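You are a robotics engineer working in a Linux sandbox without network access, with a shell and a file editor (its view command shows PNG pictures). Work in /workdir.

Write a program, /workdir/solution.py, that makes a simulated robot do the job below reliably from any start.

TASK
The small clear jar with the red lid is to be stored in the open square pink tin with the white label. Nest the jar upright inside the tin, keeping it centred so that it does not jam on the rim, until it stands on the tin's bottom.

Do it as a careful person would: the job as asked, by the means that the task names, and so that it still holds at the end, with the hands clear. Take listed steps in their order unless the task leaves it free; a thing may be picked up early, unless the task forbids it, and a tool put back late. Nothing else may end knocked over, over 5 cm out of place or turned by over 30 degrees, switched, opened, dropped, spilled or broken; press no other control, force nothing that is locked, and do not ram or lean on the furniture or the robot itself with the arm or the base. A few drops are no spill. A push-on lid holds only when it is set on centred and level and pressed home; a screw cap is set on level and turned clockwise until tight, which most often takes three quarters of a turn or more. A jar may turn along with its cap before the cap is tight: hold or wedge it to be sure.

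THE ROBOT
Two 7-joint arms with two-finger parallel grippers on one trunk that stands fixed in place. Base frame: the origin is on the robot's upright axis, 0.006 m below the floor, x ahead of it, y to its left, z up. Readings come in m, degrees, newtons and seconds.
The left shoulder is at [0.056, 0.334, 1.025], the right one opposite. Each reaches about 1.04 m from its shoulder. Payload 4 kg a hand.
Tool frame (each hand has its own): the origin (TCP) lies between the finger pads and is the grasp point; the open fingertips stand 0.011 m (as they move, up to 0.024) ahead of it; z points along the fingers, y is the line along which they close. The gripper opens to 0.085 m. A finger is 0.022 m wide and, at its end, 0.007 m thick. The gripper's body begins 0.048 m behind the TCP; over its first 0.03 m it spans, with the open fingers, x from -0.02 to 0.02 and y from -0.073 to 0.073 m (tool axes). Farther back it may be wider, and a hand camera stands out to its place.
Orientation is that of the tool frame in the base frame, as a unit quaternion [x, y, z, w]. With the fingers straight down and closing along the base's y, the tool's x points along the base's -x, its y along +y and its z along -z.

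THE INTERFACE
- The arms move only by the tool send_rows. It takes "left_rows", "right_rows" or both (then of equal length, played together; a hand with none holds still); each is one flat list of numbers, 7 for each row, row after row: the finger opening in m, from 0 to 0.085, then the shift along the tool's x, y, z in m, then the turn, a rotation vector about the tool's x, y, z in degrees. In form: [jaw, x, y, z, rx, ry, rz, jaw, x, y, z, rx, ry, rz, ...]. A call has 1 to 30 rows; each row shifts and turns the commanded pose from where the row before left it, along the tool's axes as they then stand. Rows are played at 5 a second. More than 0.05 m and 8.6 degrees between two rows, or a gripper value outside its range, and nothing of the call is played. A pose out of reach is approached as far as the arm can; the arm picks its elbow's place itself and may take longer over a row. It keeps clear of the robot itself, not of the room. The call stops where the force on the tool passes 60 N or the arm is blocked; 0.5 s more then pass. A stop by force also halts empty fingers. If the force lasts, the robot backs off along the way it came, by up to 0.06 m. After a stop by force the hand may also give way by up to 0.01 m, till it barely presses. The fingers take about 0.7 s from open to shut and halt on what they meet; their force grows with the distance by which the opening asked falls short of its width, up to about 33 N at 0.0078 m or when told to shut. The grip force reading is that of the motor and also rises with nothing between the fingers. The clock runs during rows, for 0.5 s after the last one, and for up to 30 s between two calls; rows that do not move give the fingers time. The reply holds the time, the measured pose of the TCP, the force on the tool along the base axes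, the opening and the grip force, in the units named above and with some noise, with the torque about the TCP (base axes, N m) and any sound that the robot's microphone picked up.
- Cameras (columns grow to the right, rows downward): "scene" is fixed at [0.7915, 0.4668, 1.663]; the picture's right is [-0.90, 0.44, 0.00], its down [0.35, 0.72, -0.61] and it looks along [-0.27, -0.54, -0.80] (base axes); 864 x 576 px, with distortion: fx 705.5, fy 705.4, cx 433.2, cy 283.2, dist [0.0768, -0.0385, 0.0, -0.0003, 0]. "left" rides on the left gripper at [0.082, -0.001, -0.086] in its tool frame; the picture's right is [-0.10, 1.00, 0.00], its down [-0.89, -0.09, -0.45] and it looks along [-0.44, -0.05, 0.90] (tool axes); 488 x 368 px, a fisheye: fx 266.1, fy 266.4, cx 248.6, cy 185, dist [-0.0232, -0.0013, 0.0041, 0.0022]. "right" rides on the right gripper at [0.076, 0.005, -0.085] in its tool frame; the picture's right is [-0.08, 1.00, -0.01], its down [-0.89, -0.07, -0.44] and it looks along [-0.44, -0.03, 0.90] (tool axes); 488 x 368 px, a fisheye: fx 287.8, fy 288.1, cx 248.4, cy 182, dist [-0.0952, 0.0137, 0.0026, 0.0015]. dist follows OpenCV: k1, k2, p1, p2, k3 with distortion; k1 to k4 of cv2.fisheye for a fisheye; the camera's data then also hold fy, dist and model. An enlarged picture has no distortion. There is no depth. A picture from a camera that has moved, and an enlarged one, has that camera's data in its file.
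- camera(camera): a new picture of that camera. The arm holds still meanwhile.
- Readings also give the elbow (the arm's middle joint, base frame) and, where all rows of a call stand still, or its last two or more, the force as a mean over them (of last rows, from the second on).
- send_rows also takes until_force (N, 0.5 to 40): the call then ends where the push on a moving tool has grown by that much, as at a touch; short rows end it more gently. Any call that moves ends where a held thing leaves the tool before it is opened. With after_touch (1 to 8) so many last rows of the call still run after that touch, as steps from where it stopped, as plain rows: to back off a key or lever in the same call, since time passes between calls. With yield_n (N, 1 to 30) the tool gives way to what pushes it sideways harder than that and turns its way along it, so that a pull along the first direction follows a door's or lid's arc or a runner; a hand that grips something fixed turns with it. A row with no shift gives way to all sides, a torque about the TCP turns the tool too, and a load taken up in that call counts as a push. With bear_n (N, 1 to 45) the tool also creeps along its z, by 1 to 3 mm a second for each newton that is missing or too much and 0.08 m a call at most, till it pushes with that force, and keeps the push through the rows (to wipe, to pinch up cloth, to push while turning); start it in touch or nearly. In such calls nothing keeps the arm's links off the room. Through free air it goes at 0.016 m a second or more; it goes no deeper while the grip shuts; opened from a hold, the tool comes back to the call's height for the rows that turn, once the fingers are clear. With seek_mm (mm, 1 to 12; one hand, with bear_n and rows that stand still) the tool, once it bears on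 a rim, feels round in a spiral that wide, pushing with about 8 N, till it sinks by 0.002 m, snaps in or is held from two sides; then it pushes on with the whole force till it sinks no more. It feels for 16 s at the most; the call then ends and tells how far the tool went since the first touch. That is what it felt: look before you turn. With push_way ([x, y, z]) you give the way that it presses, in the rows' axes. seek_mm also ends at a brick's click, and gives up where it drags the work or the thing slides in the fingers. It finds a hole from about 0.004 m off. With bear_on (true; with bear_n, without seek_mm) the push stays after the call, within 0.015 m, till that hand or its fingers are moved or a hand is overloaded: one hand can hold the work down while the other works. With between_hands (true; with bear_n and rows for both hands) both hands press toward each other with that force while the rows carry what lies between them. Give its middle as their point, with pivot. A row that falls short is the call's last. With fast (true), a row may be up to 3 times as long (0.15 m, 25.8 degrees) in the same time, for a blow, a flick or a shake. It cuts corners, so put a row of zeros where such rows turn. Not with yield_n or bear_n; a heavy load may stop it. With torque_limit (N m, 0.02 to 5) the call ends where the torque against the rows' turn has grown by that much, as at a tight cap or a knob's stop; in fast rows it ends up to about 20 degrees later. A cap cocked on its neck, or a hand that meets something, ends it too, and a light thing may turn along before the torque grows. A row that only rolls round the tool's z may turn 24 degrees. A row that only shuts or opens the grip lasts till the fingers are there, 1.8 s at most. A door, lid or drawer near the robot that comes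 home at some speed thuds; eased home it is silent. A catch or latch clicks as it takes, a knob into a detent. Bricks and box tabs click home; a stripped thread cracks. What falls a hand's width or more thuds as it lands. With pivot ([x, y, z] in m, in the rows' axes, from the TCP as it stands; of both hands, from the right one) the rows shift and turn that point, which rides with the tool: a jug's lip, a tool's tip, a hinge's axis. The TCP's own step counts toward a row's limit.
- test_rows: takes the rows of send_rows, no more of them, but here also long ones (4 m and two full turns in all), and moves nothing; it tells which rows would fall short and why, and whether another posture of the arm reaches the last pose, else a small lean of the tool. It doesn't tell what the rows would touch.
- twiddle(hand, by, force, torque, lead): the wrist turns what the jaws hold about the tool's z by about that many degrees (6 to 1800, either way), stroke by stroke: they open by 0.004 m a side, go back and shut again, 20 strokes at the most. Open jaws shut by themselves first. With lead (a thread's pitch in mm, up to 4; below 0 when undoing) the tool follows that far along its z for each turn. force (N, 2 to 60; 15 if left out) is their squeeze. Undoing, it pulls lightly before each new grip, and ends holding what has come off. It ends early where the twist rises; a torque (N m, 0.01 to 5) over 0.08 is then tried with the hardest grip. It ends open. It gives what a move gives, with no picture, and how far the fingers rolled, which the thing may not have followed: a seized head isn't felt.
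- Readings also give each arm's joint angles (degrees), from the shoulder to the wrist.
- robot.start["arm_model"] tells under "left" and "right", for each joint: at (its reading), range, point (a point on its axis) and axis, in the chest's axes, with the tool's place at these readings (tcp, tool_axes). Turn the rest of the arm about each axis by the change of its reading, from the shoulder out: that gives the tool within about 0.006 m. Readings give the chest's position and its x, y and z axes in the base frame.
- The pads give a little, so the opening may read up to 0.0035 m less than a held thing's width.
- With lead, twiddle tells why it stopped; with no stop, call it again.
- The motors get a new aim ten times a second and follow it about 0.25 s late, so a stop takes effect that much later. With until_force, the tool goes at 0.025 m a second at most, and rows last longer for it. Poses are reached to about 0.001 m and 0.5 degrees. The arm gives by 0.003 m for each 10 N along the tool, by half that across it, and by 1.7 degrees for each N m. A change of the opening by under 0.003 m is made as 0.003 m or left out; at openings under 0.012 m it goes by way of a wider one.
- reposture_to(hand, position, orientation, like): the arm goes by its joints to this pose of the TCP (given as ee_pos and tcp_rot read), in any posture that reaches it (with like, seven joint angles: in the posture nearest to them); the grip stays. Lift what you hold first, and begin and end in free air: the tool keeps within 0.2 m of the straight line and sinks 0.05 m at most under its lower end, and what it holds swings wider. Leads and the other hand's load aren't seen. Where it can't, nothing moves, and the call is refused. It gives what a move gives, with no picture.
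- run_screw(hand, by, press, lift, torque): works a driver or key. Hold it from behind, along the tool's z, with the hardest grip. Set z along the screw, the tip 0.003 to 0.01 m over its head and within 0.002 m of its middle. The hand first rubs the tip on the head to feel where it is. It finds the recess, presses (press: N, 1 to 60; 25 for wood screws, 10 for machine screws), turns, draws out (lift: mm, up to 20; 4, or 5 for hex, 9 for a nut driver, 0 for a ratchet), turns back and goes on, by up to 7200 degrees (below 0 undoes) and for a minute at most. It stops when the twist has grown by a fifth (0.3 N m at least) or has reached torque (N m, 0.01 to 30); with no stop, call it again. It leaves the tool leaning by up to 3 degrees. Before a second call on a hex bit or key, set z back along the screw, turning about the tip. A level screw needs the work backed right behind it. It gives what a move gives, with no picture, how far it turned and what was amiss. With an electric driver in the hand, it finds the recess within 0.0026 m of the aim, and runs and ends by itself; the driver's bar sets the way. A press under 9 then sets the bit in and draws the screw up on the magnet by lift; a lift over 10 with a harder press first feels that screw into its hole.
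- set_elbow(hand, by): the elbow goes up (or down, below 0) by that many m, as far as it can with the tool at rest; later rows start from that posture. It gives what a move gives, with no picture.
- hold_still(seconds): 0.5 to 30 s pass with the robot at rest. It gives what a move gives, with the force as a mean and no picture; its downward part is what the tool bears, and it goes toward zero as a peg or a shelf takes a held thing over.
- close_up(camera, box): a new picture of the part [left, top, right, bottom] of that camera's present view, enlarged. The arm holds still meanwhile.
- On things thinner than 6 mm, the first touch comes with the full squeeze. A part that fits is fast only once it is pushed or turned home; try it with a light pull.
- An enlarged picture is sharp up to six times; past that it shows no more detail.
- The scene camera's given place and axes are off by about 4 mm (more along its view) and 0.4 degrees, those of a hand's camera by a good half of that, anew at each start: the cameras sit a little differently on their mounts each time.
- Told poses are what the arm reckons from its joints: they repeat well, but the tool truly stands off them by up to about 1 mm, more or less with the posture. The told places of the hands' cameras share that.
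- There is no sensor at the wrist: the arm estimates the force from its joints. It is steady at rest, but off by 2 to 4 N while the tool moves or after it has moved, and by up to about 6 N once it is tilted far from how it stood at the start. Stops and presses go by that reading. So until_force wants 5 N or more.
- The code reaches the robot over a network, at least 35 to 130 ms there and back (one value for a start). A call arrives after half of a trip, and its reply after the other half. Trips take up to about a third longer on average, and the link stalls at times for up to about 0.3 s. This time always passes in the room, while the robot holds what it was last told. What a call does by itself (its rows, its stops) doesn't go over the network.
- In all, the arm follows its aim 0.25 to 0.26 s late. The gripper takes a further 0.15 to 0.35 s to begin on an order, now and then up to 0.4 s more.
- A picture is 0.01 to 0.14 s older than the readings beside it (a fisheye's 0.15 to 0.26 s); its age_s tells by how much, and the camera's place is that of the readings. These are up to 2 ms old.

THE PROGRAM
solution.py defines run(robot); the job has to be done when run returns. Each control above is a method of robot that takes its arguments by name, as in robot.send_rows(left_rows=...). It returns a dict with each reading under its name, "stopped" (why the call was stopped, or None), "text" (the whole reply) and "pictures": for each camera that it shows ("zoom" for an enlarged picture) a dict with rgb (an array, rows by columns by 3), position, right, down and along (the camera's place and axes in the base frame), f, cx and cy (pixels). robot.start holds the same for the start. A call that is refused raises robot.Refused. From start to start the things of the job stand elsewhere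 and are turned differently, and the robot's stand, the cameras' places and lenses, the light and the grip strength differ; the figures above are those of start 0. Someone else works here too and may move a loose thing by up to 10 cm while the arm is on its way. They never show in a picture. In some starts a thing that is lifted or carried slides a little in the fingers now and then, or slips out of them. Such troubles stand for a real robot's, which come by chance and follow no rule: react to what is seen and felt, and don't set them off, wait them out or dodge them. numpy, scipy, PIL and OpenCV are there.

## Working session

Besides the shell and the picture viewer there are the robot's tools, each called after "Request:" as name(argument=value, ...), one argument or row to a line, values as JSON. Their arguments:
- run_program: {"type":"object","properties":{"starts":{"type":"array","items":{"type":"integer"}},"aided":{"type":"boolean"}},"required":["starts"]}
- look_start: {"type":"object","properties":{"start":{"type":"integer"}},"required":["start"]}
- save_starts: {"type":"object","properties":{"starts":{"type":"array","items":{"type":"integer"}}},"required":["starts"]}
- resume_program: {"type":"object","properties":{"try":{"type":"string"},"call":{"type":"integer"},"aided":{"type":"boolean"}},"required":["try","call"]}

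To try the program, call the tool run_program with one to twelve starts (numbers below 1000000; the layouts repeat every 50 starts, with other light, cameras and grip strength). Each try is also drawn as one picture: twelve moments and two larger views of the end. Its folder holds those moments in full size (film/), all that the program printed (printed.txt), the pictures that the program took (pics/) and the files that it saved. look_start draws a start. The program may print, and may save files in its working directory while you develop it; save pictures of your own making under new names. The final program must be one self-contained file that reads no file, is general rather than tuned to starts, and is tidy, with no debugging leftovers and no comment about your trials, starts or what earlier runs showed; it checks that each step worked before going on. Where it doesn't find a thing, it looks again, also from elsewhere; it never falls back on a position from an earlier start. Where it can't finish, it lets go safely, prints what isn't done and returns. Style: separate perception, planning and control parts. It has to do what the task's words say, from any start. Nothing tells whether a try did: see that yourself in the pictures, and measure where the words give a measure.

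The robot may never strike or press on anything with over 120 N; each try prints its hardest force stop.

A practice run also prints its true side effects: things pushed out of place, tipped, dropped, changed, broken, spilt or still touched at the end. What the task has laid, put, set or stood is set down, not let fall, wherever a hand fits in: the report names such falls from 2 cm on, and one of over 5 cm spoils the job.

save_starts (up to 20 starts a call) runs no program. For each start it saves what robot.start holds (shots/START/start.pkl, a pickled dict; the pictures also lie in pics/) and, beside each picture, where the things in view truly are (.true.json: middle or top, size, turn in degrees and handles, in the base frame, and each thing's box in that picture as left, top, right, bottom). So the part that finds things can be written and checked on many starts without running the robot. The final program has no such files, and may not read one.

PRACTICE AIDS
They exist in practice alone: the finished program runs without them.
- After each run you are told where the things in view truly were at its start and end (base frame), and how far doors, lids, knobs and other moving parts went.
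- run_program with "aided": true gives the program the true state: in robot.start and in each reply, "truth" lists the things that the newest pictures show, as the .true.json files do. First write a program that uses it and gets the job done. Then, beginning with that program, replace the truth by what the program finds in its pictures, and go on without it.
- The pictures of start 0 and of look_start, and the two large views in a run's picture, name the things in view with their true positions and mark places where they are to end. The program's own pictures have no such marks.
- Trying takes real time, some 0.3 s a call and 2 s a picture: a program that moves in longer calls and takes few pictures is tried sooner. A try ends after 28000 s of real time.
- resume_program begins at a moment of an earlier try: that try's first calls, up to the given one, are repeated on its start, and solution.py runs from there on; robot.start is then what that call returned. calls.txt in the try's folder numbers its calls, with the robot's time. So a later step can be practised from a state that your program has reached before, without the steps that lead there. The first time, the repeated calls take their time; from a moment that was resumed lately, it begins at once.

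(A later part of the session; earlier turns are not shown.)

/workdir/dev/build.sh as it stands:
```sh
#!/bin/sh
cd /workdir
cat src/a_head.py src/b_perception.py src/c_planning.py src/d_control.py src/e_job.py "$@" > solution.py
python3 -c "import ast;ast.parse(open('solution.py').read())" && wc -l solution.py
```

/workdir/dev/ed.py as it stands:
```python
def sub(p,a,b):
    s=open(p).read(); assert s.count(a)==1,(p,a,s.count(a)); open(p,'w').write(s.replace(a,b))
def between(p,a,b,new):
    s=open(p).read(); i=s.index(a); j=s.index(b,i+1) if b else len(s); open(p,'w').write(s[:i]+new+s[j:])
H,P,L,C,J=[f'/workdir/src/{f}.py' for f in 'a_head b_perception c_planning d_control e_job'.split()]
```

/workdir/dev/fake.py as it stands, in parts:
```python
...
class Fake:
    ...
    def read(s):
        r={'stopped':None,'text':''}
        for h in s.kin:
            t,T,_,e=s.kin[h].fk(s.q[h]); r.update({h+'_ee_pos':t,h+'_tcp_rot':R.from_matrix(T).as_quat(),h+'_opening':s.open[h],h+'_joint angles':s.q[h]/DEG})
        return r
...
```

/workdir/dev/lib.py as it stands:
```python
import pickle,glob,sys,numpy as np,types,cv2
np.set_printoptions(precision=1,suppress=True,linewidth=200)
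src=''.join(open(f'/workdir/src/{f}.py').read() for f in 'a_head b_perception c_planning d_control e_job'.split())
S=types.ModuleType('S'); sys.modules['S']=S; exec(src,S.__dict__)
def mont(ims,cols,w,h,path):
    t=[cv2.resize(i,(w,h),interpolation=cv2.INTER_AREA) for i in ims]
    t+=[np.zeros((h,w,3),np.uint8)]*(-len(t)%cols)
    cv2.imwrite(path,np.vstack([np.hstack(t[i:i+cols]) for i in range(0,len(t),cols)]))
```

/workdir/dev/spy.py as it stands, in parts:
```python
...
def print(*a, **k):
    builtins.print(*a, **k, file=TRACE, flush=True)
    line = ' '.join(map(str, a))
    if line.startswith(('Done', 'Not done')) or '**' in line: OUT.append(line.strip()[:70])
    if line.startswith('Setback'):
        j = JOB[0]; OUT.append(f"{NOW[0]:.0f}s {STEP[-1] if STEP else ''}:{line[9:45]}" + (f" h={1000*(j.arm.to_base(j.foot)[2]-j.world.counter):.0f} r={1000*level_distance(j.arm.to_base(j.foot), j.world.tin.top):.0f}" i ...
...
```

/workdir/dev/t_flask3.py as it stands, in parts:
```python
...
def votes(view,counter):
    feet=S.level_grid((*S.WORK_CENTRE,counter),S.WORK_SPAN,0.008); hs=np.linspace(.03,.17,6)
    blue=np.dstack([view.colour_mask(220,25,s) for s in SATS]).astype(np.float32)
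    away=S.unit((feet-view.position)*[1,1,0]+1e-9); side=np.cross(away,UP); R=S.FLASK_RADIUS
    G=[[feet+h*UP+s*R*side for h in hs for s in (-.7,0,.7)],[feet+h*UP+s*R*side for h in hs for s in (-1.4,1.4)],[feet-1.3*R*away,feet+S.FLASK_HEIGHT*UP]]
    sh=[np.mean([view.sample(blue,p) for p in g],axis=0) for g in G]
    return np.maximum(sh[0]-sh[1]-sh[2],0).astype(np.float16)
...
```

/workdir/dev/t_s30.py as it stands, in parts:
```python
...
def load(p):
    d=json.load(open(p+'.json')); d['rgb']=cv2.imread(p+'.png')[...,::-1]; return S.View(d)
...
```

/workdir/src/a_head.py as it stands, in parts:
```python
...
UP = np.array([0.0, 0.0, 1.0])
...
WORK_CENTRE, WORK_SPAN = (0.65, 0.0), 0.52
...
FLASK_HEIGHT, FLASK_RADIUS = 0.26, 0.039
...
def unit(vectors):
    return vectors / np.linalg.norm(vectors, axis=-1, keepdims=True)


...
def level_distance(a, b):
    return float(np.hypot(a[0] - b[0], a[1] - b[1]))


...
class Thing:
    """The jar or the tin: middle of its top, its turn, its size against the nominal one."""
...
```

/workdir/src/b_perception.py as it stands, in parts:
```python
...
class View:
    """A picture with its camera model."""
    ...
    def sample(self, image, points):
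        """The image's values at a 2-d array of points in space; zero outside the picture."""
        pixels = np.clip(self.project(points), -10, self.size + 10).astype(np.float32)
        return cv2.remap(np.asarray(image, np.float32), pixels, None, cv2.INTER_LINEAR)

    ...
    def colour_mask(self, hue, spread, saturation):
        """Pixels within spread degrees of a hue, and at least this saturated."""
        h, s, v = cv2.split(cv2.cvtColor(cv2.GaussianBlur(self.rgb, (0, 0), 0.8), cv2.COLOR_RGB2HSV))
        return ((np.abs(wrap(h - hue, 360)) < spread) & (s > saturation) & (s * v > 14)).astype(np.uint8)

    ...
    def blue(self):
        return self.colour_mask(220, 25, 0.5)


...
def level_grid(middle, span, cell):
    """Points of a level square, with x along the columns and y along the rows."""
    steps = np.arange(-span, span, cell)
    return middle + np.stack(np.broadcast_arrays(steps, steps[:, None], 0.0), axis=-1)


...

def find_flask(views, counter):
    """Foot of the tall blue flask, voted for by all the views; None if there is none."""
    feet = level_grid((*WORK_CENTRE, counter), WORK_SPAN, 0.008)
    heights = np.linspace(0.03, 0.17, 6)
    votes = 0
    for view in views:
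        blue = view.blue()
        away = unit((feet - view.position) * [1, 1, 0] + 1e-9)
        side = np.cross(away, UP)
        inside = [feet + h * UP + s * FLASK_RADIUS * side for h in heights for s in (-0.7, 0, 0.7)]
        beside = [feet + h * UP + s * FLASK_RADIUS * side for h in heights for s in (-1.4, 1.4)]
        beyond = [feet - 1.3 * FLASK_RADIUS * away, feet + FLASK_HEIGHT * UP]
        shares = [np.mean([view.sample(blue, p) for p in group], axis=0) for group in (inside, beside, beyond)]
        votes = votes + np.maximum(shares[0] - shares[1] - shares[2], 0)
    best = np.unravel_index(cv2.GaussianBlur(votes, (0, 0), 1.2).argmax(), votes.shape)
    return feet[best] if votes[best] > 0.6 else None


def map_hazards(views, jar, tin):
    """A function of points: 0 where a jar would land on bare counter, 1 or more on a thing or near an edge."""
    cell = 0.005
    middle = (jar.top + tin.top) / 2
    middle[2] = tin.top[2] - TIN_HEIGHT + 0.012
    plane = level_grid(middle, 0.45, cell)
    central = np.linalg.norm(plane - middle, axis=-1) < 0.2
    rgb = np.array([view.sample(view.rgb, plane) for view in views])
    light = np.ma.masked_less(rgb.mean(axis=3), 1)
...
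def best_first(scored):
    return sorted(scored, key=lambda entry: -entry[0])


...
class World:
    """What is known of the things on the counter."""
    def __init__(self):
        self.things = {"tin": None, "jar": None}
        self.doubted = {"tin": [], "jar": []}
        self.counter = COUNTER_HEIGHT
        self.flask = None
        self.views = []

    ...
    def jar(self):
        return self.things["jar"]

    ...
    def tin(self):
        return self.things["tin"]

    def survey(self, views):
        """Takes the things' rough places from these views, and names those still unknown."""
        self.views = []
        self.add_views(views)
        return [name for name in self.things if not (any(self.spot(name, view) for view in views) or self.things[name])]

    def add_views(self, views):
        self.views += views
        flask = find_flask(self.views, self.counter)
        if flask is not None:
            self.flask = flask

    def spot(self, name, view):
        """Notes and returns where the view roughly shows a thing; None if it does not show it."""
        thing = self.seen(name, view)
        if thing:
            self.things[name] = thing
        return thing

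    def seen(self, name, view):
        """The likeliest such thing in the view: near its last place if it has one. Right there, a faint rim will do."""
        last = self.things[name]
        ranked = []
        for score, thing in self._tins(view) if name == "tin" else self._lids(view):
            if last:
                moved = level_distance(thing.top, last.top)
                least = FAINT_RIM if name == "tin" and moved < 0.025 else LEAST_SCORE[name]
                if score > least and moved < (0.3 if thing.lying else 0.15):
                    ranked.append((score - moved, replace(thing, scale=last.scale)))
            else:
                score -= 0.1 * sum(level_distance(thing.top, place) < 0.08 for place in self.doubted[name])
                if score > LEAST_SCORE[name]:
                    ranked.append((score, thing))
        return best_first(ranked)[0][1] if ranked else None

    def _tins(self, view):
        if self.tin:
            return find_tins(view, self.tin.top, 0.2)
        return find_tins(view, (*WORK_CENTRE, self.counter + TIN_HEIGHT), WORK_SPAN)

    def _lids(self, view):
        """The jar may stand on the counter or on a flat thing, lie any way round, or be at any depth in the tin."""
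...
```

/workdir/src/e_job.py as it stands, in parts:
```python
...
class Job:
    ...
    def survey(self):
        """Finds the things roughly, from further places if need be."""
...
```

View /tmp/m.png

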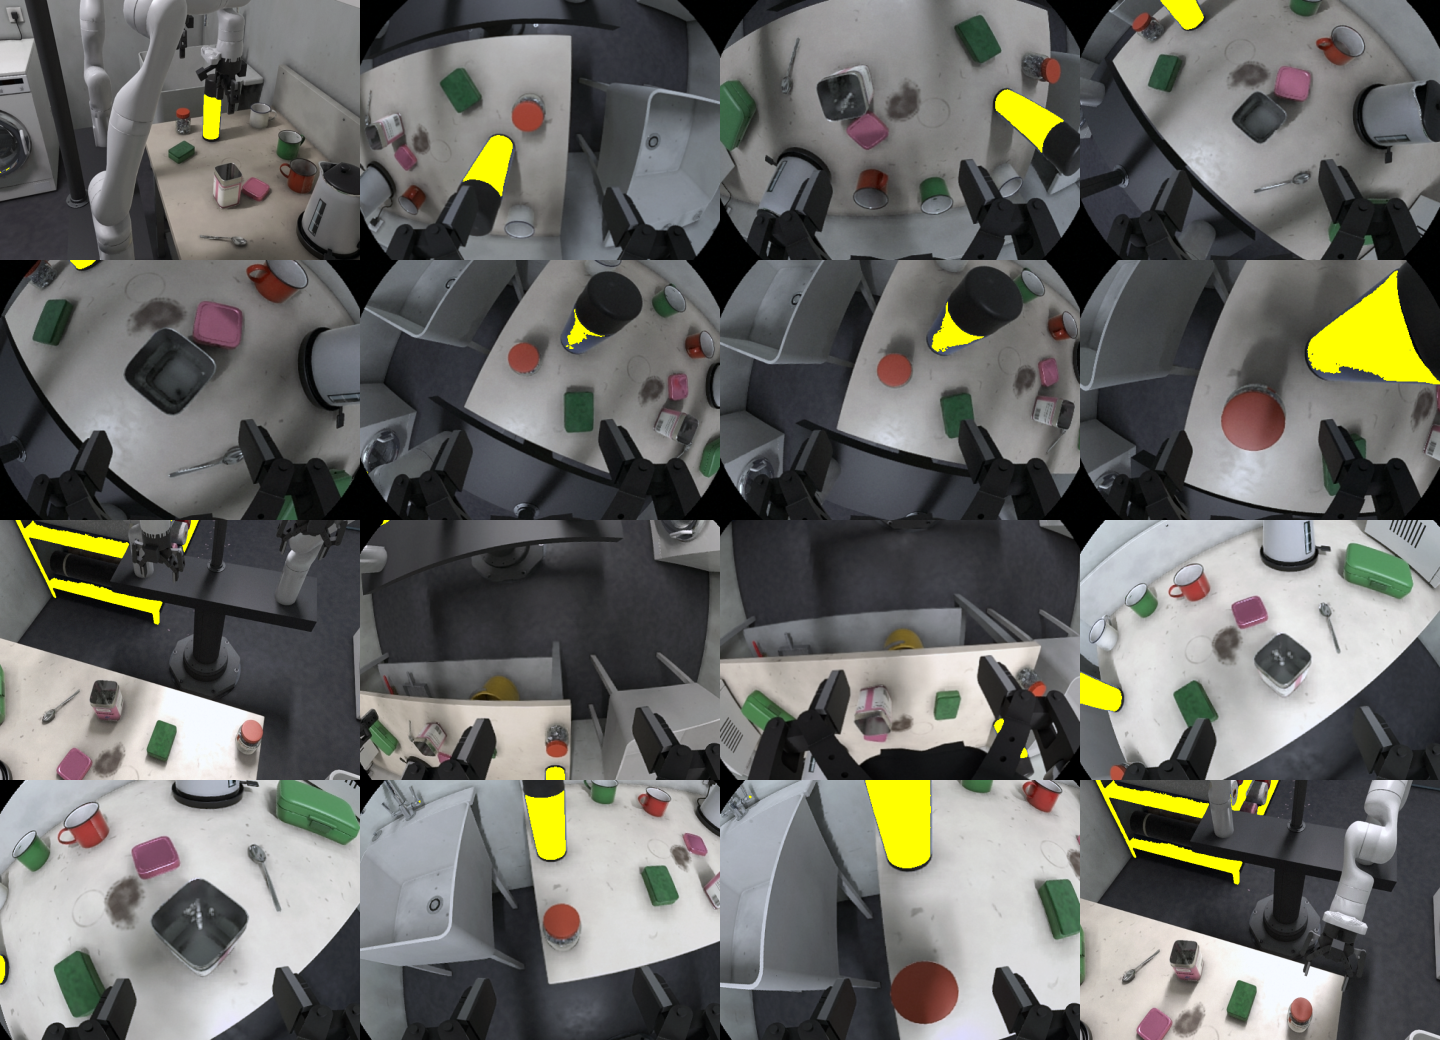

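```bash
cd /workdir && python3 - <<'E'
import sys; sys.path.insert(0,'dev')
from ed import *
between(P,'def find_flask(views, counter):','def map_hazards','''def flask_votes(view, feet):
    """How well the view bears out the tall blue flask standing at each of these places."""
    blue, heights = view.blue(), np.linspace(0.03, 0.17, 6)
    away = unit((feet - view.position) * [1, 1, 0] + 1e-9)
    side = np.cross(away, UP)
    inside = [feet + h * UP + s * FLASK_RADIUS * side for h in heights for s in (-0.7, 0, 0.7)]
    beside = [feet + h * UP + s * FLASK_RADIUS * side for h in heights for s in (-1.4, 1.4)]
    beyond = [feet - 1.3 * FLASK_RADIUS * away, feet + FLASK_HEIGHT * UP]
    shares = [np.mean([view.sample(blue, p) for p in group], axis=0) for group in (inside, beside, beyond)]
    return np.maximum(shares[0] - shares[1] - shares[2], 0)


''')
sub(P,'self.colour_mask(220, 25, 0.5)','self.colour_mask(220, 25, 0.35)')
sub(P,'''        self.flask = None
''','''        self.flask, self.votes = None, 0.0
''')
sub(P,'''        self.views += views
        flask = find_flask(self.views, self.counter)
        if flask is not None:
            self.flask = flask
''','''        """Keeps the views for mapping the counter. The flask stands where all the views so far best agree."""
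        self.views += views
        feet = level_grid((*WORK_CENTRE, self.counter), WORK_SPAN, 0.008)
        self.votes = self.votes + sum(flask_votes(view, feet) for view in views)
        best = np.unravel_index(cv2.GaussianBlur(self.votes, (0, 0), 1.2).argmax(), self.votes.shape)
        if self.votes[best] > 0.6:
            self.flask = feet[best]
''')
sub(P,'''        thing = self.seen(name, view)
        if thing:
            self.things[name] = thing
        return thing
''','''        thing = self.seen(name, view)
        if thing and not self.confirms_tin(name, thing):
            self.things[name] = thing
        return thing

    def confirms_tin(self, name, thing):
        return name == "tin" and self.tin is not None and level_distance(thing.top, self.tin.top) < 0.025
''')
sub(P,'FAINT_RIM if name == "tin" and moved < 0.025 else','FAINT_RIM if self.confirms_tin(name, thing) else')
E
python3 - <<'E'
import glob,re,numpy as np
n=0
for p in sorted(glob.glob('/workdir/runs/0[2-5]*/trace.txt')):
    if int(p[14:17])<26: continue
    for l in open(p):
        m=re.match(r't=([\d.]+) survey jar err \[(.*?)\].*tilt (\d+) tin err \[(.*?)\]',l)
        if m:
            n+=1; e=np.array(m[2].split(),float); t=np.array(m[4].split(),float); tilt=int(m[3])
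            if (tilt<30 and (np.hypot(*e[:2])>30 or abs(e[2])>35)) or (tilt>=30 and np.hypot(*e[:2])>80) or np.hypot(*t[:2])>25: print(p[14:-10],l.strip()[:110])
print(n)
E
```

```text
026_start161 t=59.8 survey jar err [-28.1 -93.2   0.7] s=0.9973 tilt 0 tin err [ 2.8  5.4 -0.4] s=1.0044 yaw 0.0 flask [93.
026_start212 t=2.7 survey jar err [-22.5 -19.8   7. ] s=1.0000 tilt 0 tin err [-22.5 -13.    7. ] s=1.0000 yaw -3.0 flask [
026_start212 t=76.4 survey jar err [ 178.7 -236.3   51.9] s=1.0000 tilt 90 tin err [-15.5  -5.8  -0.8] s=1.0027 yaw 3.0 fla
026_start212 t=107.6 survey jar err [ 110.5 -265.7   51.1] s=1.0000 tilt 90 tin err [-12.8  -4.4  -1.2] s=1.0066 yaw -3.0 f
026_start212 t=127.0 survey jar err [ 110.5 -265.7   51.1] s=1.0000 tilt 90 tin err [-12.6  -4.2  -1.2] s=1.0039 yaw -3.0 f
026_start212 t=135.7 survey jar err [ 110.5 -265.7   51.1] s=1.0000 tilt 90 tin err [-13.1  -4.7  -1.2] s=1.0039 yaw -3.0 f
026_start212 t=143.2 survey jar err [ 110.5 -265.7   51.1] s=1.0000 tilt 90 tin err [-13.6  -5.2  -1.2] s=1.0039 yaw -3.0 f
026_start212 t=160.8 survey jar err [ 110.5 -265.7   51.1] s=1.0000 tilt 90 tin err [-12.8  -5.5  -1. ] s=1.0036 yaw -3.0 f
026_start218 t=2.7 survey jar err [-9.4 30.9 -2. ] s=1.0000 tilt 0 tin err [-8.5 20.  -2. ] s=1.0000 yaw 0.0 flask [98.6 19
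026_start221 t=102.9 survey jar err [  63.5 -145.    13.6] s=0.9997 tilt 90 tin err [-6.6  3.2  1.8] s=0.9939 yaw -2.0 flas
026_start221 t=120.1 survey jar err [ 349.3 -330.1   44.5] s=1.0000 tilt 90 tin err [-6.4  1.8  1.2] s=0.9972 yaw -2.0 flas
026_start221 t=138.6 survey jar err [-19.9  88.5  15.2] s=1.0000 tilt 90 tin err [-6.6  3.3  1.6] s=0.9951 yaw -2.0 flask [
026_start221 t=164.1 survey jar err [ 393.1 -302.3   44.6] s=1.0000 tilt 90 tin err [-7.   2.8  1.2] s=0.9964 yaw -2.0 flas
026_start221 t=182.5 survey jar err [ 341.4 -208.    44.7] s=1.0000 tilt 90 tin err [-6.6  3.2  1.2] s=0.9961 yaw -2.0 flas
027_start105 t=71.9 survey jar err [  50.8 -124.9   21.7] s=0.9944 tilt 90 tin err [-0.4 -3.8  0.2] s=0.9959 yaw 1.0 flask 
027_start105 t=89.7 survey jar err [ 338.8 -487.9   21.2] s=1.0000 tilt 90 tin err [-0.7 -4.  -0.1] s=0.9967 yaw 1.0 flask 
027_start105 t=122.6 survey jar err [ 364.5 -359.5   21.6] s=1.0000 tilt 90 tin err [-0.3 -3.2  0.2] s=0.9966 yaw 1.0 flask
027_start105 t=151.9 survey jar err [ 308.3 -516.9   51.1] s=1.0000 tilt 90 tin err [-0.5 -3.9 -0.1] s=0.9985 yaw 1.0 flask
027_start212 t=2.6 survey jar err [-22.5 -19.8   7. ] s=1.0000 tilt 0 tin err [-22.5 -13.    7. ] s=1.0000 yaw -3.0 flask [
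027_start218 t=2.7 survey jar err [-9.4 30.9 -2. ] s=1.0000 tilt 0 tin err [-8.5 20.  -2. ] s=1.0000 yaw 0.0 flask [98.6 19
028_start255 t=2.8 survey jar err [-10.8 -32.   28. ] s=1.0000 tilt 0 tin err [ 4.  13.5 -2. ] s=1.0000 yaw 1.0 flask [49.8
029_start250 t=161.8 survey jar err [ 284.3 -297.1   47.4] s=1.0000 tilt 90 tin err [3.3 8.3 0.2] s=1.0066 yaw 3.0 flask [9
029_start250 t=198.8 survey jar err [ 220.3 -344.3   46.8] s=1.0000 tilt 90 tin err [ 2.8  8.4 -0.3] s=1.0078 yaw 3.0 flask
029_start250 t=257.5 survey jar err [ 273.4 -328.    49.3] s=1.0000 tilt 90 tin err [3.  9.9 1.2] s=0.9993 yaw 3.0 flask [9
029_start250 t=308.1 survey jar err [ 242.8 -393.    47.8] s=1.0000 tilt 90 tin err [3.1 9.2 0.3] s=1.0041 yaw 3.0 flask [9
029_start250 t=352.7 survey jar err [ 272.5 -328.2   49.8] s=1.0000 tilt 90 tin err [ 2.9 10.   1.4] s=0.9969 yaw 3.0 flask
029_start255 t=2.8 survey jar err [-10.8 -32.   28. ] s=1.0000 tilt 0 tin err [ 4.  13.5 -2. ] s=1.0000 yaw 1.0 flask [49.8
029_start257 t=2.8 survey jar err [-40.1  59.3 -63. ] s=1.0000 tilt 0 tin err [-1.  3. -2.] s=1.0000 yaw -2.0 flask [84.2 2
029_start257 t=64.8 survey jar err [270.5  55.5 825.5] s=0.9944 tilt 90 tin err [-0.1  0.9 -0.1] s=1.0032 yaw -2.0 flask [8
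029_start257 t=113.3 survey jar err [680.1 113.8 854. ] s=1.0000 tilt 90 tin err [-0.5  0.8  0.3] s=1.0032 yaw -2.0 flask [
029_start257 t=159.4 survey jar err [669.8 167.4 854.3] s=1.0000 tilt 90 tin err [0.  1.3 0.3] s=1.0003 yaw -2.0 flask [84.
029_start257 t=263.6 survey jar err [653.1 104.9 852.6] s=1.0000 tilt 90 tin err [-1.   3.  -0.8] s=1.0054 yaw -2.0 flask [
029_start258 t=155.5 survey jar err [130.6  -8.6 826.7] s=0.9999 tilt 90 tin err [-1.  -8.3  0.1] s=0.9941 yaw 0.0 flask [7
029_start258 t=197.4 survey jar err [ 327.1 -381.4  854.5] s=1.0000 tilt 90 tin err [-1.7 -7.1 -1.5] s=1.0003 yaw 0.0 flask
029_start258 t=227.4 survey jar err [ 329.  -382.4  855.4] s=1.0000 tilt 90 tin err [-1.8 -7.3 -0.8] s=0.9985 yaw 0.0 flask
029_start258 t=268.0 survey jar err [ 373.  -378.8  854.6] s=1.0000 tilt 90 tin err [-2.2 -6.2 -1.3] s=1.0008 yaw 0.0 flask
029_start258 t=309.9 survey jar err [ 390.5 -398.7  825.8] s=1.0000 tilt 90 tin err [-2.4 -7.9 -0.6] s=0.9968 yaw 0.0 flask
029_start258 t=359.3 survey jar err [ 336.3 -447.9  856.7] s=1.0000 tilt 90 tin err [-1.3 -8.  -0.1] s=0.9937 yaw 0.0 flask
029_start258 t=410.9 survey jar err [ 389.8 -440.7  824.5] s=1.0000 tilt 90 tin err [-2.  -7.8 -1.2] s=1.0021 yaw 0.0 flask
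029_start259 t=103.6 survey jar err [-151.8  299.5  800.6] s=0.9975 tilt 180 tin err [-3.  -7.3  0.3] s=1.0012 yaw 0.0 flas
029_start275 t=68.6 survey jar err [ 78.7 140.5 813.4] s=0.9996 tilt 90 tin err [ 1.8 -0.8 -0.7] s=0.9956 yaw -3.0 flask [6
029_start275 t=93.9 survey jar err [ 122.5 -399.5  813.8] s=1.0000 tilt 90 tin err [ 2.8  0.2 -0.7] s=0.9954 yaw -3.0 flask
029_start275 t=127.7 survey jar err [ 116.9 -379.1  843.9] s=1.0000 tilt 90 tin err [ 1.8 -0.5 -0.2] s=0.9995 yaw -3.0 flas
030_start255 t=2.7 survey jar err [-10.8 -32.   28. ] s=1.0000 tilt 0 tin err [ 4.  13.5 -2. ] s=1.0000 yaw 1.0 flask [49.8
030_start257 t=161.9 survey jar err [366.8 -61.2 820.6] s=0.9998 tilt 90 tin err [-0.9  1.7 -0.7] s=1.0026 yaw -2.0 flask [
030_start257 t=191.9 survey jar err [ 617.4 -217.   851. ] s=1.0000 tilt 90 tin err [-0.4  0.8  0.4] s=1.0034 yaw -2.0 flas
030_start257 t=241.6 survey jar err [ 600.1 -300.7  850.4] s=1.0000 tilt 90 tin err [-0.2  1.  -0.2] s=1.0036 yaw -2.0 flas
030_start259 t=73.2 survey jar err [-276.7 -377.3  820.3] s=0.9972 tilt 90 tin err [-4.2 -7.   0.8] s=0.9983 yaw -4.0 flask
030_start259 t=97.1 survey jar err [ 142.2 -202.7  850.4] s=1.0000 tilt 90 tin err [-4.5 -7.5  0.2] s=0.9983 yaw -4.0 flask
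030_start259 t=169.5 survey jar err [ 131.6 -178.6  849.6] s=1.0000 tilt 90 tin err [-4.1 -8.3  0.2] s=1.0054 yaw -4.0 flas
030_start259 t=227.9 survey jar err [ 113.8 -228.6  848.3] s=1.0000 tilt 90 tin err [-4.2 -9.1 -0.9] s=1.0069 yaw -4.0 flas
030_start259 t=240.7 survey jar err [ 113.5 -263.8  848.3] s=1.0000 tilt 90 tin err [-3.2 -9.6 -0.9] s=1.0069 yaw -4.0 flas
030_start259 t=292.2 survey jar err [ 123.1 -235.   848.8] s=1.0000 tilt 90 tin err [-3.1 -9.5 -0.5] s=1.0060 yaw 2.0 flask
030_start259 t=372.1 survey jar err [ 111.9 -228.8  850.3] s=1.0000 tilt 90 tin err [-3.7 -7.9  0.1] s=0.9980 yaw -4.0 flas
030_start263 t=148.6 survey jar err [-195.7 -106.7   23.5] s=0.9998 tilt 90 tin err [13.1 -9.  -0.8] s=1.0056 yaw -3.0 flas
030_start266 t=136.3 survey jar err [334.4  41.   45.8] s=1.0000 tilt 90 tin err [ 0.9 -6.6 -0.3] s=0.9990 yaw 0.0 flask [9
033_start255 t=2.7 survey jar err [-10.8 -32.   28. ] s=1.0000 tilt 0 tin err [ 4.  13.5 -2. ] s=1.0000 yaw 1.0 flask [49.8
033_start264 t=124.1 survey jar err [ 27.1  -3.8 -62.1] s=0.9998 tilt 0 tin err [-1.1  0.2 -1.4] s=0.9972 yaw 0.2 flask [96
034_start212 t=2.5 survey jar err [-22.3 -19.6   7. ] s=1.0000 tilt 0 tin err [-22.5 -13.    7. ] s=1.0000 yaw -3.0 flask [
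034_start309 t=57.4 survey jar err [-20.4 -36.2  30.5] s=0.9957 tilt 0 tin err [11.   5.7 -1.5] s=0.9996 yaw 0.0 flask [92.
047_start380 t=195.9 survey jar err [ 108.2 -112.8  -83.9] s=1.0000 tilt 40 tin err [ 0.7  5.8 -0.5] s=1.0025 yaw -3.0 flas
047_start380 t=229.1 survey jar err [ 108.2 -112.8  -83.9] s=1.0000 tilt 40 tin err [211.  128.5   2.1] s=1.0000 yaw -27.0 
047_start380 t=248.9 survey jar err [ 177.3 -129.9 -113.9] s=1.0000 tilt 40 tin err [213.  127.5   2.1] s=1.0000 yaw 21.0 f
047_start380 t=254.2 survey jar err [ 177.4 -129.8 -113.9] s=1.0000 tilt 40 tin err [212.5 127.    2.1] s=1.0000 yaw 21.0 f
047_start380 t=259.4 survey jar err [ 177.4 -129.8 -113.9] s=1.0000 tilt 40 tin err [213.5 128.    2.1] s=1.0000 yaw 21.0 f
047_start383 t=93.5 survey jar err [146.3  64.5 -72.2] s=1.0000 tilt 59 tin err [ 6.1 -0.  -0.5] s=0.9990 yaw -4.0 flask [9
047_start389 t=118.4 survey jar err [ -3.3 -39.1 -79.6] s=0.9976 tilt 8 tin err [10.1  1.1  0. ] s=1.0113 yaw -2.0 flask [9
048_start360 t=158.2 survey jar err [197.4 292.8 -84. ] s=1.0000 tilt 47 tin err [-0.2 -3.5  1.9] s=1.0164 yaw 2.0 flask [6
048_start360 t=275.0 survey jar err [149.3 266.7 -84. ] s=1.0000 tilt 47 tin err [-200.   251.5    0. ] s=1.0000 yaw -16.0 
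048_start363 t=63.6 survey jar err [ 12.7 -32.3 -60.6] s=0.9987 tilt 0 tin err [-2.4 -1.2 -0.6] s=1.0035 yaw 3.0 flask [96.
048_start369 t=80.6 survey jar err [  11.3   42.5 -108.8] s=0.9959 tilt 9 tin err [-0.3 -0.7  0.4] s=0.9966 yaw -0.1 flask 
051_start357 t=147.0 survey jar err [ 0.1 -0.7  0.4] s=0.9985 tilt 0 tin err [-9.  24.9  0.3] s=0.9994 yaw -8.0 flask [84.2
052_start301 t=94.4 survey jar err [ -52.3   68.4 -103.8] s=0.9949 tilt 52 tin err [-0.6 -1.8  1.3] s=0.9975 yaw 0.1 flask 
052_start307 t=126.2 survey jar err [ 15.8  46.9 -76. ] s=0.9958 tilt 47 tin err [203. -69.   1.] s=1.0000 yaw -26.0 flask 
052_start311 t=154.4 survey jar err [ 53.9 102.9 -77. ] s=0.9981 tilt 0 tin err [ 8.3 -5.9 -0.8] s=1.0008 yaw -6.0 flask [9
052_start315 t=90.5 survey jar err [182.4 252.  -72.8] s=1.0000 tilt 54 tin err [ 3.7 -5.1 -0.3] s=1.0015 yaw 0.0 flask [66
052_start357 t=170.3 survey jar err [  45.4  123.2 -169. ] s=0.9955 tilt 9 tin err [ 6.3  7.2 -0.2] s=1.0088 yaw -2.0 flask
378
```

```bash
cd /workdir && cat > dev/t_best.py <<'E'
import sys; sys.path.insert(0,'dev')
from lib import *
from multiprocessing import Pool
cv2.setNumThreads(1)
def one(p):
    try: L=pickle.load(open(p,'rb'))
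    except Exception: return []
    if not L or len(L[0])!=5: return []
    C=[(k['camera'],rep,st,K) for n,k,rep,st,K in L if n=='camera']
    out=[]; i=0; lastjar=None
    while i<len(C) and len(out)<4:
        if i+2<len(C) and C[i][0]=='scene' and {C[i+1][0],C[i+2][0]}=={'left','right'}:
            K=C[i+2][3]
            if 'trim jar' in K and 'tea tin' in K:
                J,T=K['trim jar'],K['tea tin']; w=S.World()
                if out:
                    w.counter=T['foot_top_z'][0]; w.things['tin']=S.Thing(np.array([*T['centre'][:2],T['foot_top_z'][1]]))
                    c,_,st,_=C[i+1]; tcp=np.array(st[c+'_ee_pos'])
                    w.things['jar']=S.Thing(tcp if S.level_distance(tcp,J['centre'])<.12 else np.array(J['centre']))
                res=[]
                for c,r,_,_ in C[i:i+3]:
                    v=S.View(r['pictures'][c]); f=[(s-(S.level_distance(t.top,w.jar.top) if w.jar else 0),t) for s,t in w._lids(v) if s>.72 and (not w.jar or S.level_distance(t.top,w.jar.top)<(.3 if t.lying else .15))]
                    if f:
                        s,t=S.best_first(f)[0]; res.append((c,round(s,2),t.lying,round(1000*np.linalg.norm(t.top-.0475*t.axis-J['centre']))))
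                out.append((p[5:-8],C[i][2]['t'],J['tilt'],round(J['centre'][2]-T['foot_top_z'][0],2),res))
            i+=3
        else: i+=1
    return out
if __name__=='__main__':
    ps=[p for p in sorted(glob.glob('runs/*/log.pkl')) if int(p[5:8])>=20]
    R=sum(Pool(2).map(one,ps,1),[]); a=b=0; E=[]
    for r in R:
        res=r[-1]
        if not res or r[3]<0: continue
        f=res[0][3]; g=max(res,key=lambda x:x[1])[3]; a+=f>45; b+=g>45; E.append((f,g))
        if f>45 or g>45: print(r)
    print(len(R),a,b,np.percentile(E,[50,90,97],axis=0))
E
time python3 dev/t_best.py | sed 's/np.float64//g'
```

```text
('021_start17', 0.0, 0, 0.05, [('scene', (0.96), False, 51), ('left', (0.95), False, 14), ('right', (0.81), True, 81)])
('022_start17', 0.0, 0, 0.05, [('scene', (0.96), False, 51), ('left', (0.95), False, 14), ('right', (0.81), True, 81)])
('022_start7', 166.6, 0, 0.05, [('scene', (0.79), False, 52), ('left', (0.86), False, 10)])
('022_start7', 175.2, 0, 0.05, [('scene', (0.79), False, 52)])
('023_start109', 78.6, 53, 0.14, [('right', (0.71), False, 74), ('left', (0.69), False, 100)])
('023_start109', 87.1, 53, 0.14, [('left', (0.72), False, 100)])
('023_start109', 95.4, 53, 0.14, [('left', (0.68), False, 102)])
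('023_start114', 0.0, 0, 0.05, [('scene', (0.93), False, 71), ('left', (0.94), False, 5)])
('024_start162', 0.0, 0, 0.05, [('scene', (0.96), False, 47), ('left', (0.95), False, 16)])
('026_start200', 84.7, 0, 0.05, [('scene', (0.73), False, 51), ('left', (0.95), False, 6)])
('028_start255', 46.1, 0, 0.05, [('scene', (0.9), False, 46), ('left', (0.9), False, 3)])
('028_start258', 0.0, 0, 0.05, [('scene', (0.96), False, 53), ('left', (0.96), False, 1), ('right', (0.87), False, 4)])
('029_start258', 0.0, 0, 0.05, [('scene', (0.96), False, 53), ('left', (0.96), False, 1), ('right', (0.87), False, 4)])
('030_start251', 0.0, 0, 0.05, [('scene', (0.96), False, 48), ('right', (0.94), False, 15)])
('030_start255', 42.3, 0, 0.05, [('scene', (0.93), False, 49), ('right', (0.89), False, 3), ('left', (0.88), False, 2)])
('030_start258', 0.0, 0, 0.05, [('scene', (0.96), False, 53), ('left', (0.96), False, 1), ('right', (0.86), False, 4)])
('033_start264', 121.8, 0, 0.05, [('scene', (0.81), True, 73), ('left', (0.98), False, 1), ('right', (0.82), False, 3)])
('034_start309', 55.0, 0, 0.05, [('scene', (0.89), False, 51), ('right', (0.91), False, 6)])
('048_start360', 113.2, 47, 0.14, [('right', (0.68), False, 76)])
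('048_start363', 61.2, 0, 0.05, [('scene', (0.81), True, 82), ('left', (0.96), False, 4)])
('049_start389', 208.7, 90, 0.03, [('scene', (0.76), True, 122), ('left', (0.65), True, 129), ('right', (0.79), True, 6)])
('050_start369', 78.2, 9, 0.15, [('scene', (0.75), False, 106)])
('052_start301', 91.9, 52, 0.14, [('scene', (0.64), False, 129)])
('052_start301', 117.7, 52, 0.14, [('scene', (0.64), False, 129)])
('052_start311', 152.0, 0, 0.15, [('scene', (0.83), False, 140), ('right', (0.97), False, 8)])
('052_start357', 167.7, 9, 0.15, [('scene', (0.61), True, 214), ('right', (0.93), False, 10)])
441 26 17 [[ 8.   7. ]
 [36.5 22.5]
 [71.3 51. ]]
real	0m39.788s
user	1m13.909s
sys	0m3.701s
```

```bash
cd /workdir && python3 - <<'E'
import sys; sys.path.insert(0,'dev')
from ed import *
sub(P,'if not (any(self.spot(name, view) for view in views) or self.things[name])]','if not (self.spot(name, *views) or self.things[name])]')
sub(P,'''    def spot(self, name, view):
        """Notes and returns where the view roughly shows a thing; None if it does not show it."""
        thing = self.seen(name, view)
''','''    def spot(self, name, *views):
        """Notes and returns where the views roughly show a thing; None if they do not show it."""
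        thing = self.seen(name, *views)
''')
sub(P,'''    def seen(self, name, view):
        """The likeliest such thing in the view: near its last place if it has one. Right there, a faint rim will do."""
        last = self.things[name]
        ranked = []
        for score, thing in self._tins(view) if name == "tin" else self._lids(view):
''','''    def seen(self, name, *views):
        """The likeliest such thing in the views: near its last place, if any. Right there, a faint rim will do."""
        last, find = self.things[name], self._tins if name == "tin" else self._lids
        ranked = []
        for score, thing in (found for view in views for found in find(view)):
''')
E
ls shots | wc -l; ls shots/0 shots/0/pics | head -20
cat > dev/t_survey9.py <<'E'
import sys,time; sys.path.insert(0,'dev')
from lib import *
from multiprocessing import Pool
cv2.setNumThreads(1)
def one(p):
    try: L=pickle.load(open(p,'rb'))
    except Exception: return None
    if not L or len(L[0])!=5 or L[0][3]['t']>1: return None
    C=[(k['camera'],rep,st,K) for n,k,rep,st,K in L if n=='camera']
    K=C[2][3]
    if 'trim jar' not in K or 'tea tin' not in K: return None
    V=[S.View(r['pictures'][c]) for c,r,_,_ in C[:3]]
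    t0=time.process_time(); w=S.World(); w.survey(V); dt=time.process_time()-t0
    w1=S.World(); any(w1.spot('tin',v) for v in V)
    e=lambda t,n: 999 if t is None else round(1000*S.level_distance(t.top,K[n]['centre']))
    return p[5:-8],e(w.jar,'trim jar'),e(w.tin,'tea tin'),e(w1.tin,'tea tin'),dt,bool(w.jar and w.jar.lying)
if __name__=='__main__':
    d={p.split('start')[1]:p for p in sorted(glob.glob('runs/*/log.pkl'),reverse=True)}
    R=[r for r in Pool(2).map(one,list(d.values()),1) if r]
    for r in R:
        if max(r[1:4])>40 or r[5]: print(r)
    print(len(R),np.percentile([r[1:5] for r in R],[50,90,99],axis=0))
E
time python3 dev/t_survey9.py
```

```text
42
shots/0:
pics
start.pkl

shots/0/pics:
000_left.json
000_left.png
000_left.true.json
000_right.json
000_right.png
000_right.true.json
000_scene.json
000_scene.png
000_scene.true.json
('028_start258', 44, 8, 8, 2.1695765320000078, False)
('018_start70', 50, 9, 9, 2.0833494310000162, False)
136 [[ 7.   7.   8.   2.1]
 [20.5 14.  16.   2.2]
 [40.5 21.3 22.   2.3]]
real	3m13.156s
user	6m12.395s
sys	0m7.162s
```

```bash
cd /workdir && rm -rf dev/src_053 && cp -r src dev/src_053 && sh dev/build.sh dev/spy.py dev/lay.py && df -h /workdir | tail -1
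```

```text
1521 solution.py
/dev/vda        252G   20G   62G  25% /
```

Request:
run_program(
  starts=[350,351,352,353,354,356,361,366],
  aided=true,
)

```text
start 350: the program ran to its end; ended at 229 s after 171 calls; force stops 0; side effects: none; picture: runs/053_start350/film.png
truly, at the start (base frame, m): trim jar middle [0.713, 0.137, 0.854], turned 152.0 degrees; tea tin middle [0.798, -0.077, 0.863], turned -159.0 degrees; teaspoon middle [0.712, -0.271, 0.813], turned 52.0 degrees
truly, at the end (base frame, m): trim jar middle [0.796, -0.077, 0.858], turned 100.0 degrees; tea tin middle [0.796, -0.077, 0.863], turned -160.0 degrees; sponge middle [0.726, 0.027, 0.822]; teaspoon middle [0.712, -0.271, 0.813], turned 52.0 degrees; flask cup middle [0.945, 0.16, 1.038], turned -33.0 degrees; lid middle [0.89, -0.226, 0.815], turned 56.0 degrees; vacuum flask middle [0.945, 0.16, 0.933], turned -33.0 degrees; enamel mug middle [1.082, -0.161, 0.846], turned 156.0 degrees
truly, parts that move: lunch box lid turns from 0 (shut) to 105 (open) degrees: -0 at the start, -0 to -0 on the way, -0 at the end; kettle switch turns from 0 (shut) to 14 (open) degrees: 0 at the start, 0 to 0 on the way, 0 at the end; kettle lid turns from 0 (shut) to 82 (open) degrees: -0 at the start, -0 to -0 on the way, -0 at the end
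LAID 90 | ** t=108.1 sponge moved [-6.  3.  9.] since t=106.4 | ** t=113.5 sponge moved [  4.  -5. -10.] since t=108.1 | STOOD 0 | 162s measure:the jar is not where it seemed to be | Done: the jar stands upright on the tin's bottom.

start 351: the program ran to its end; ended at 218 s after 170 calls; force stops 0; side effects: none; picture: runs/053_start351/film.png
truly, at the start (base frame, m): trim jar middle [0.813, -0.038, 0.838], turned 128.0 degrees; tea tin middle [0.656, -0.146, 0.847], turned -29.0 degrees
truly, at the end (base frame, m): trim jar middle [0.657, -0.15, 0.842], turned 142.0 degrees; tea tin middle [0.657, -0.15, 0.847], turned -29.0 degrees; teaspoon middle [0.756, -0.235, 0.798], turned 19.0 degrees; sponge middle [0.692, 0.11, 0.807]; lid middle [0.918, -0.148, 0.799], turned 64.0 degrees; flask cup middle [0.862, 0.192, 1.022], turned -52.0 degrees; vacuum flask middle [0.862, 0.192, 0.917], turned -52.0 degrees
truly, parts that move: kettle lid turns from 0 (shut) to 82 (open) degrees: -0 at the start, -0 to -0 on the way, -0 at the end; kettle switch turns from 0 (shut) to 14 (open) degrees: 0 at the start, 0 to 0 on the way, 0 at the end
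LAID 90 | STOOD 0 | Done: the jar stands upright on the tin's bottom.

start 352: the program ran to its end; ended at 227 s after 186 calls; force stops 0; side effects: none; picture: runs/053_start352/film.png
truly, at the start (base frame, m): trim jar middle [0.582, 0.175, 0.85], turned -136.0 degrees; tea tin middle [0.76, -0.158, 0.859], turned 44.0 degrees; flask cup middle [0.738, 0.118, 1.034], turned 54.0 degrees; vacuum flask middle [0.738, 0.118, 0.929], turned 54.0 degrees
truly, at the end (base frame, m): trim jar middle [0.76, -0.158, 0.854], turned -89.0 degrees; tea tin middle [0.76, -0.158, 0.859], turned 46.0 degrees; sponge middle [0.697, -0.062, 0.819]; flask cup middle [0.738, 0.118, 1.034], turned 54.0 degrees; vacuum flask middle [0.738, 0.118, 0.929], turned 54.0 degrees; lid middle [0.945, -0.103, 0.811], turned 101.0 degrees; teaspoon middle [0.882, -0.333, 0.81], turned 6.0 degrees
truly, parts that move: tap spout turns from 0 (shut) to 60 (open) degrees: 0 at the start, 0 to 0 on the way, 0 at the end
** t=31.1 trim jar moved [ 2. -6.  0.] since t=28.9 | ** t=32.2 trim jar moved [ 32. -84.   0.] since t=31.1 | LAID 90 | STOOD 0 | Done: the jar stands upright on the tin's bottom.

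start 353: the program ran to its end; ended at 110 s after 95 calls; force stops 0; side effects: none; picture: runs/053_start353/film.png
truly, at the start (base frame, m): trim jar middle [0.692, 0.193, 0.85], turned -54.0 degrees; tea tin middle [0.852, 0.003, 0.859], turned -101.0 degrees
truly, at the end (base frame, m): trim jar middle [0.851, 0.005, 0.854], turned -59.0 degrees; tea tin middle [0.851, 0.005, 0.859], turned -102.0 degrees; sponge middle [0.697, 0.021, 0.819]; lid middle [0.936, -0.221, 0.812], turned 52.0 degrees; flask cup middle [0.965, 0.213, 1.035], turned 36.0 degrees; vacuum flask middle [0.965, 0.213, 0.929], turned 36.0 degrees; enamel mug middle [1.075, 0.009, 0.843], turned 10.0 degrees; enamel mug middle [1.061, -0.173, 0.843], turned 105.0 degrees; teaspoon middle [0.702, -0.329, 0.81], turned 18.0 degrees; enamel mug middle [1.099, 0.162, 0.843], turned 9.0 degrees
not laid | Done: the jar stands upright on the tin's bottom.

start 354: the program ran to its end; ended at 208 s after 159 calls; force stops 0; side effects: none; picture: runs/053_start354/film.png
truly, at the start (base frame, m): trim jar middle [0.782, 0.067, 0.845], turned 145.0 degrees; tea tin middle [0.722, -0.214, 0.854], turned -167.0 degrees
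truly, at the end (base frame, m): trim jar middle [0.722, -0.215, 0.849], turned -159.0 degrees; tea tin middle [0.722, -0.215, 0.854], turned -168.0 degrees; teaspoon middle [0.713, -0.336, 0.804], turned -5.0 degrees; sponge middle [0.705, -0.007, 0.813]; lid middle [0.892, -0.289, 0.806], turned -35.0 degrees; enamel mug middle [0.976, -0.092, 0.837], turned 109.0 degrees; flask cup middle [0.945, 0.051, 1.029], turned 32.0 degrees; vacuum flask middle [0.945, 0.051, 0.924], turned 32.0 degrees; enamel mug middle [1.062, -0.254, 0.837], turned 150.0 degrees
truly, parts that move: lunch box lid turns from 0 (shut) to 105 (open) degrees: -0 at the start, -0 to -0 on the way, -0 at the end
LAID 90 | ** t=96.7 sponge moved [ 5. -1.  6.] since t=94.4 | ** t=102.5 sponge moved [-1.  4. -7.] since t=96.7 | STOOD 0 | Done: the jar stands upright on the tin's bottom.

start 356: the program ran to its end; ended at 208 s after 172 calls; force stops 0; side effects: none; picture: runs/053_start356/film.png
truly, at the start (base frame, m): trim jar middle [0.732, 0.268, 0.851], turned -97.0 degrees; tea tin middle [0.871, 0.015, 0.86], turned -163.0 degrees
truly, at the end (base frame, m): trim jar middle [0.871, 0.014, 0.855], turned -61.0 degrees; tea tin middle [0.871, 0.014, 0.86], turned -160.0 degrees; sponge middle [0.738, 0.129, 0.819]; flask cup middle [0.974, 0.253, 1.035], turned -3.0 degrees; vacuum flask middle [0.974, 0.253, 0.93], turned -3.0 degrees; lid middle [0.946, -0.15, 0.812], turned -19.0 degrees; enamel mug middle [1.066, 0.14, 0.843], turned 84.0 degrees; teaspoon middle [0.832, -0.313, 0.81], turned 66.0 degrees; enamel mug middle [1.101, 0.263, 0.843], turned -27.0 degrees; enamel mug middle [1.18, 0.031, 0.843], turned 74.0 degrees
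LAID 90 | STOOD 0 | Done: the jar stands upright on the tin's bottom.

start 361: the program ran to its end; ended at 220 s after 185 calls; force stops 0; side effects: none; picture: runs/053_start361/film.png
truly, at the start (base frame, m): trim jar middle [0.768, 0.193, 0.845], turned -149.0 degrees; tea tin middle [0.751, -0.095, 0.854], turned -60.0 degrees
truly, at the end (base frame, m): trim jar middle [0.751, -0.094, 0.849], turned -122.0 degrees; tea tin middle [0.751, -0.095, 0.854], turned -59.0 degrees; sponge middle [0.731, 0.074, 0.814]; flask cup middle [0.93, 0.081, 1.03], turned -2.0 degrees; vacuum flask middle [0.93, 0.081, 0.924], turned -2.0 degrees; teaspoon middle [0.759, -0.332, 0.805], turned 51.0 degrees; lid middle [0.888, -0.263, 0.807], turned 31.0 degrees; enamel mug middle [1.092, -0.02, 0.838], turned 46.0 degrees
** t=42.1 trim jar moved [ 67. -10.   0.] since t=40.0 | LAID 90 | STOOD 0 | Done: the jar stands upright on the tin's bottom.

start 366: the program ran to its end; ended at 100 s after 89 calls; force stops 0; side effects: none; picture: runs/053_start366/film.png
truly, at the start (base frame, m): trim jar middle [0.853, 0.045, 0.856], turned -154.0 degrees; tea tin middle [0.767, -0.346, 0.865], turned -168.0 degrees
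truly, at the end (base frame, m): trim jar middle [0.766, -0.346, 0.86], turned 147.0 degrees; tea tin middle [0.766, -0.346, 0.865], turned -167.0 degrees; teaspoon middle [0.805, -0.478, 0.816], turned 45.0 degrees; sponge middle [0.749, -0.069, 0.825]; lid middle [0.965, -0.384, 0.818], turned 50.0 degrees; flask cup middle [0.987, -0.038, 1.041], turned 41.0 degrees; vacuum flask middle [0.987, -0.038, 0.935], turned 41.0 degrees
truly, parts that move: lunch box lid turns from 0 (shut) to 105 (open) degrees: -0 at the start, -0 to -0 on the way, -0 at the end; kettle lid turns from 0 (shut) to 82 (open) degrees: -0 at the start, -0 to -0 on the way, -0 at the end; kettle switch turns from 0 (shut) to 14 (open) degrees: 0 at the start, 0 to 0 on the way, 0 at the end
not laid | Done: the jar stands upright on the tin's bottom.
```

```bash
cd /workdir && sh dev/build.sh && awk 'length>120{print FILENAME": "FNR}' solution.py; python3 -m pyflakes solution.py 2>&1 | head; python3 - <<'E'
import ast,re
s=open('/workdir/solution.py').read(); t=ast.parse(s)
names=set()
for n in ast.walk(t):
    if isinstance(n,(ast.FunctionDef,ast.ClassDef)): names.add(n.name)
    if isinstance(n,(ast.Import,ast.ImportFrom)): names|={a.asname or a.name for a in n.names}
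for n in t.body:
    if isinstance(n,ast.Assign): names|={x.id for tt in n.targets for x in ast.walk(tt) if isinstance(x,ast.Name)}
print('used once:',[n for n in names if len(re.findall(r'\b'+n+r'\b',s))<2])
print([l for l in s.split('\n') if re.search(r'truth|open\(|pickle|imwrite|trial|start \d|debug|TODO',l)])
E
md5sum solution.py
```

```text
1375 solution.py
python3.13: No module named pyflakes
used once: []
['    def misfit_mm(trial):', '        return clear * ((view.project(outline(trial)[0]) - edges) * gauge).sum(axis=1)']
383387f483817419e8f2e9ac377db340  solution.py
```

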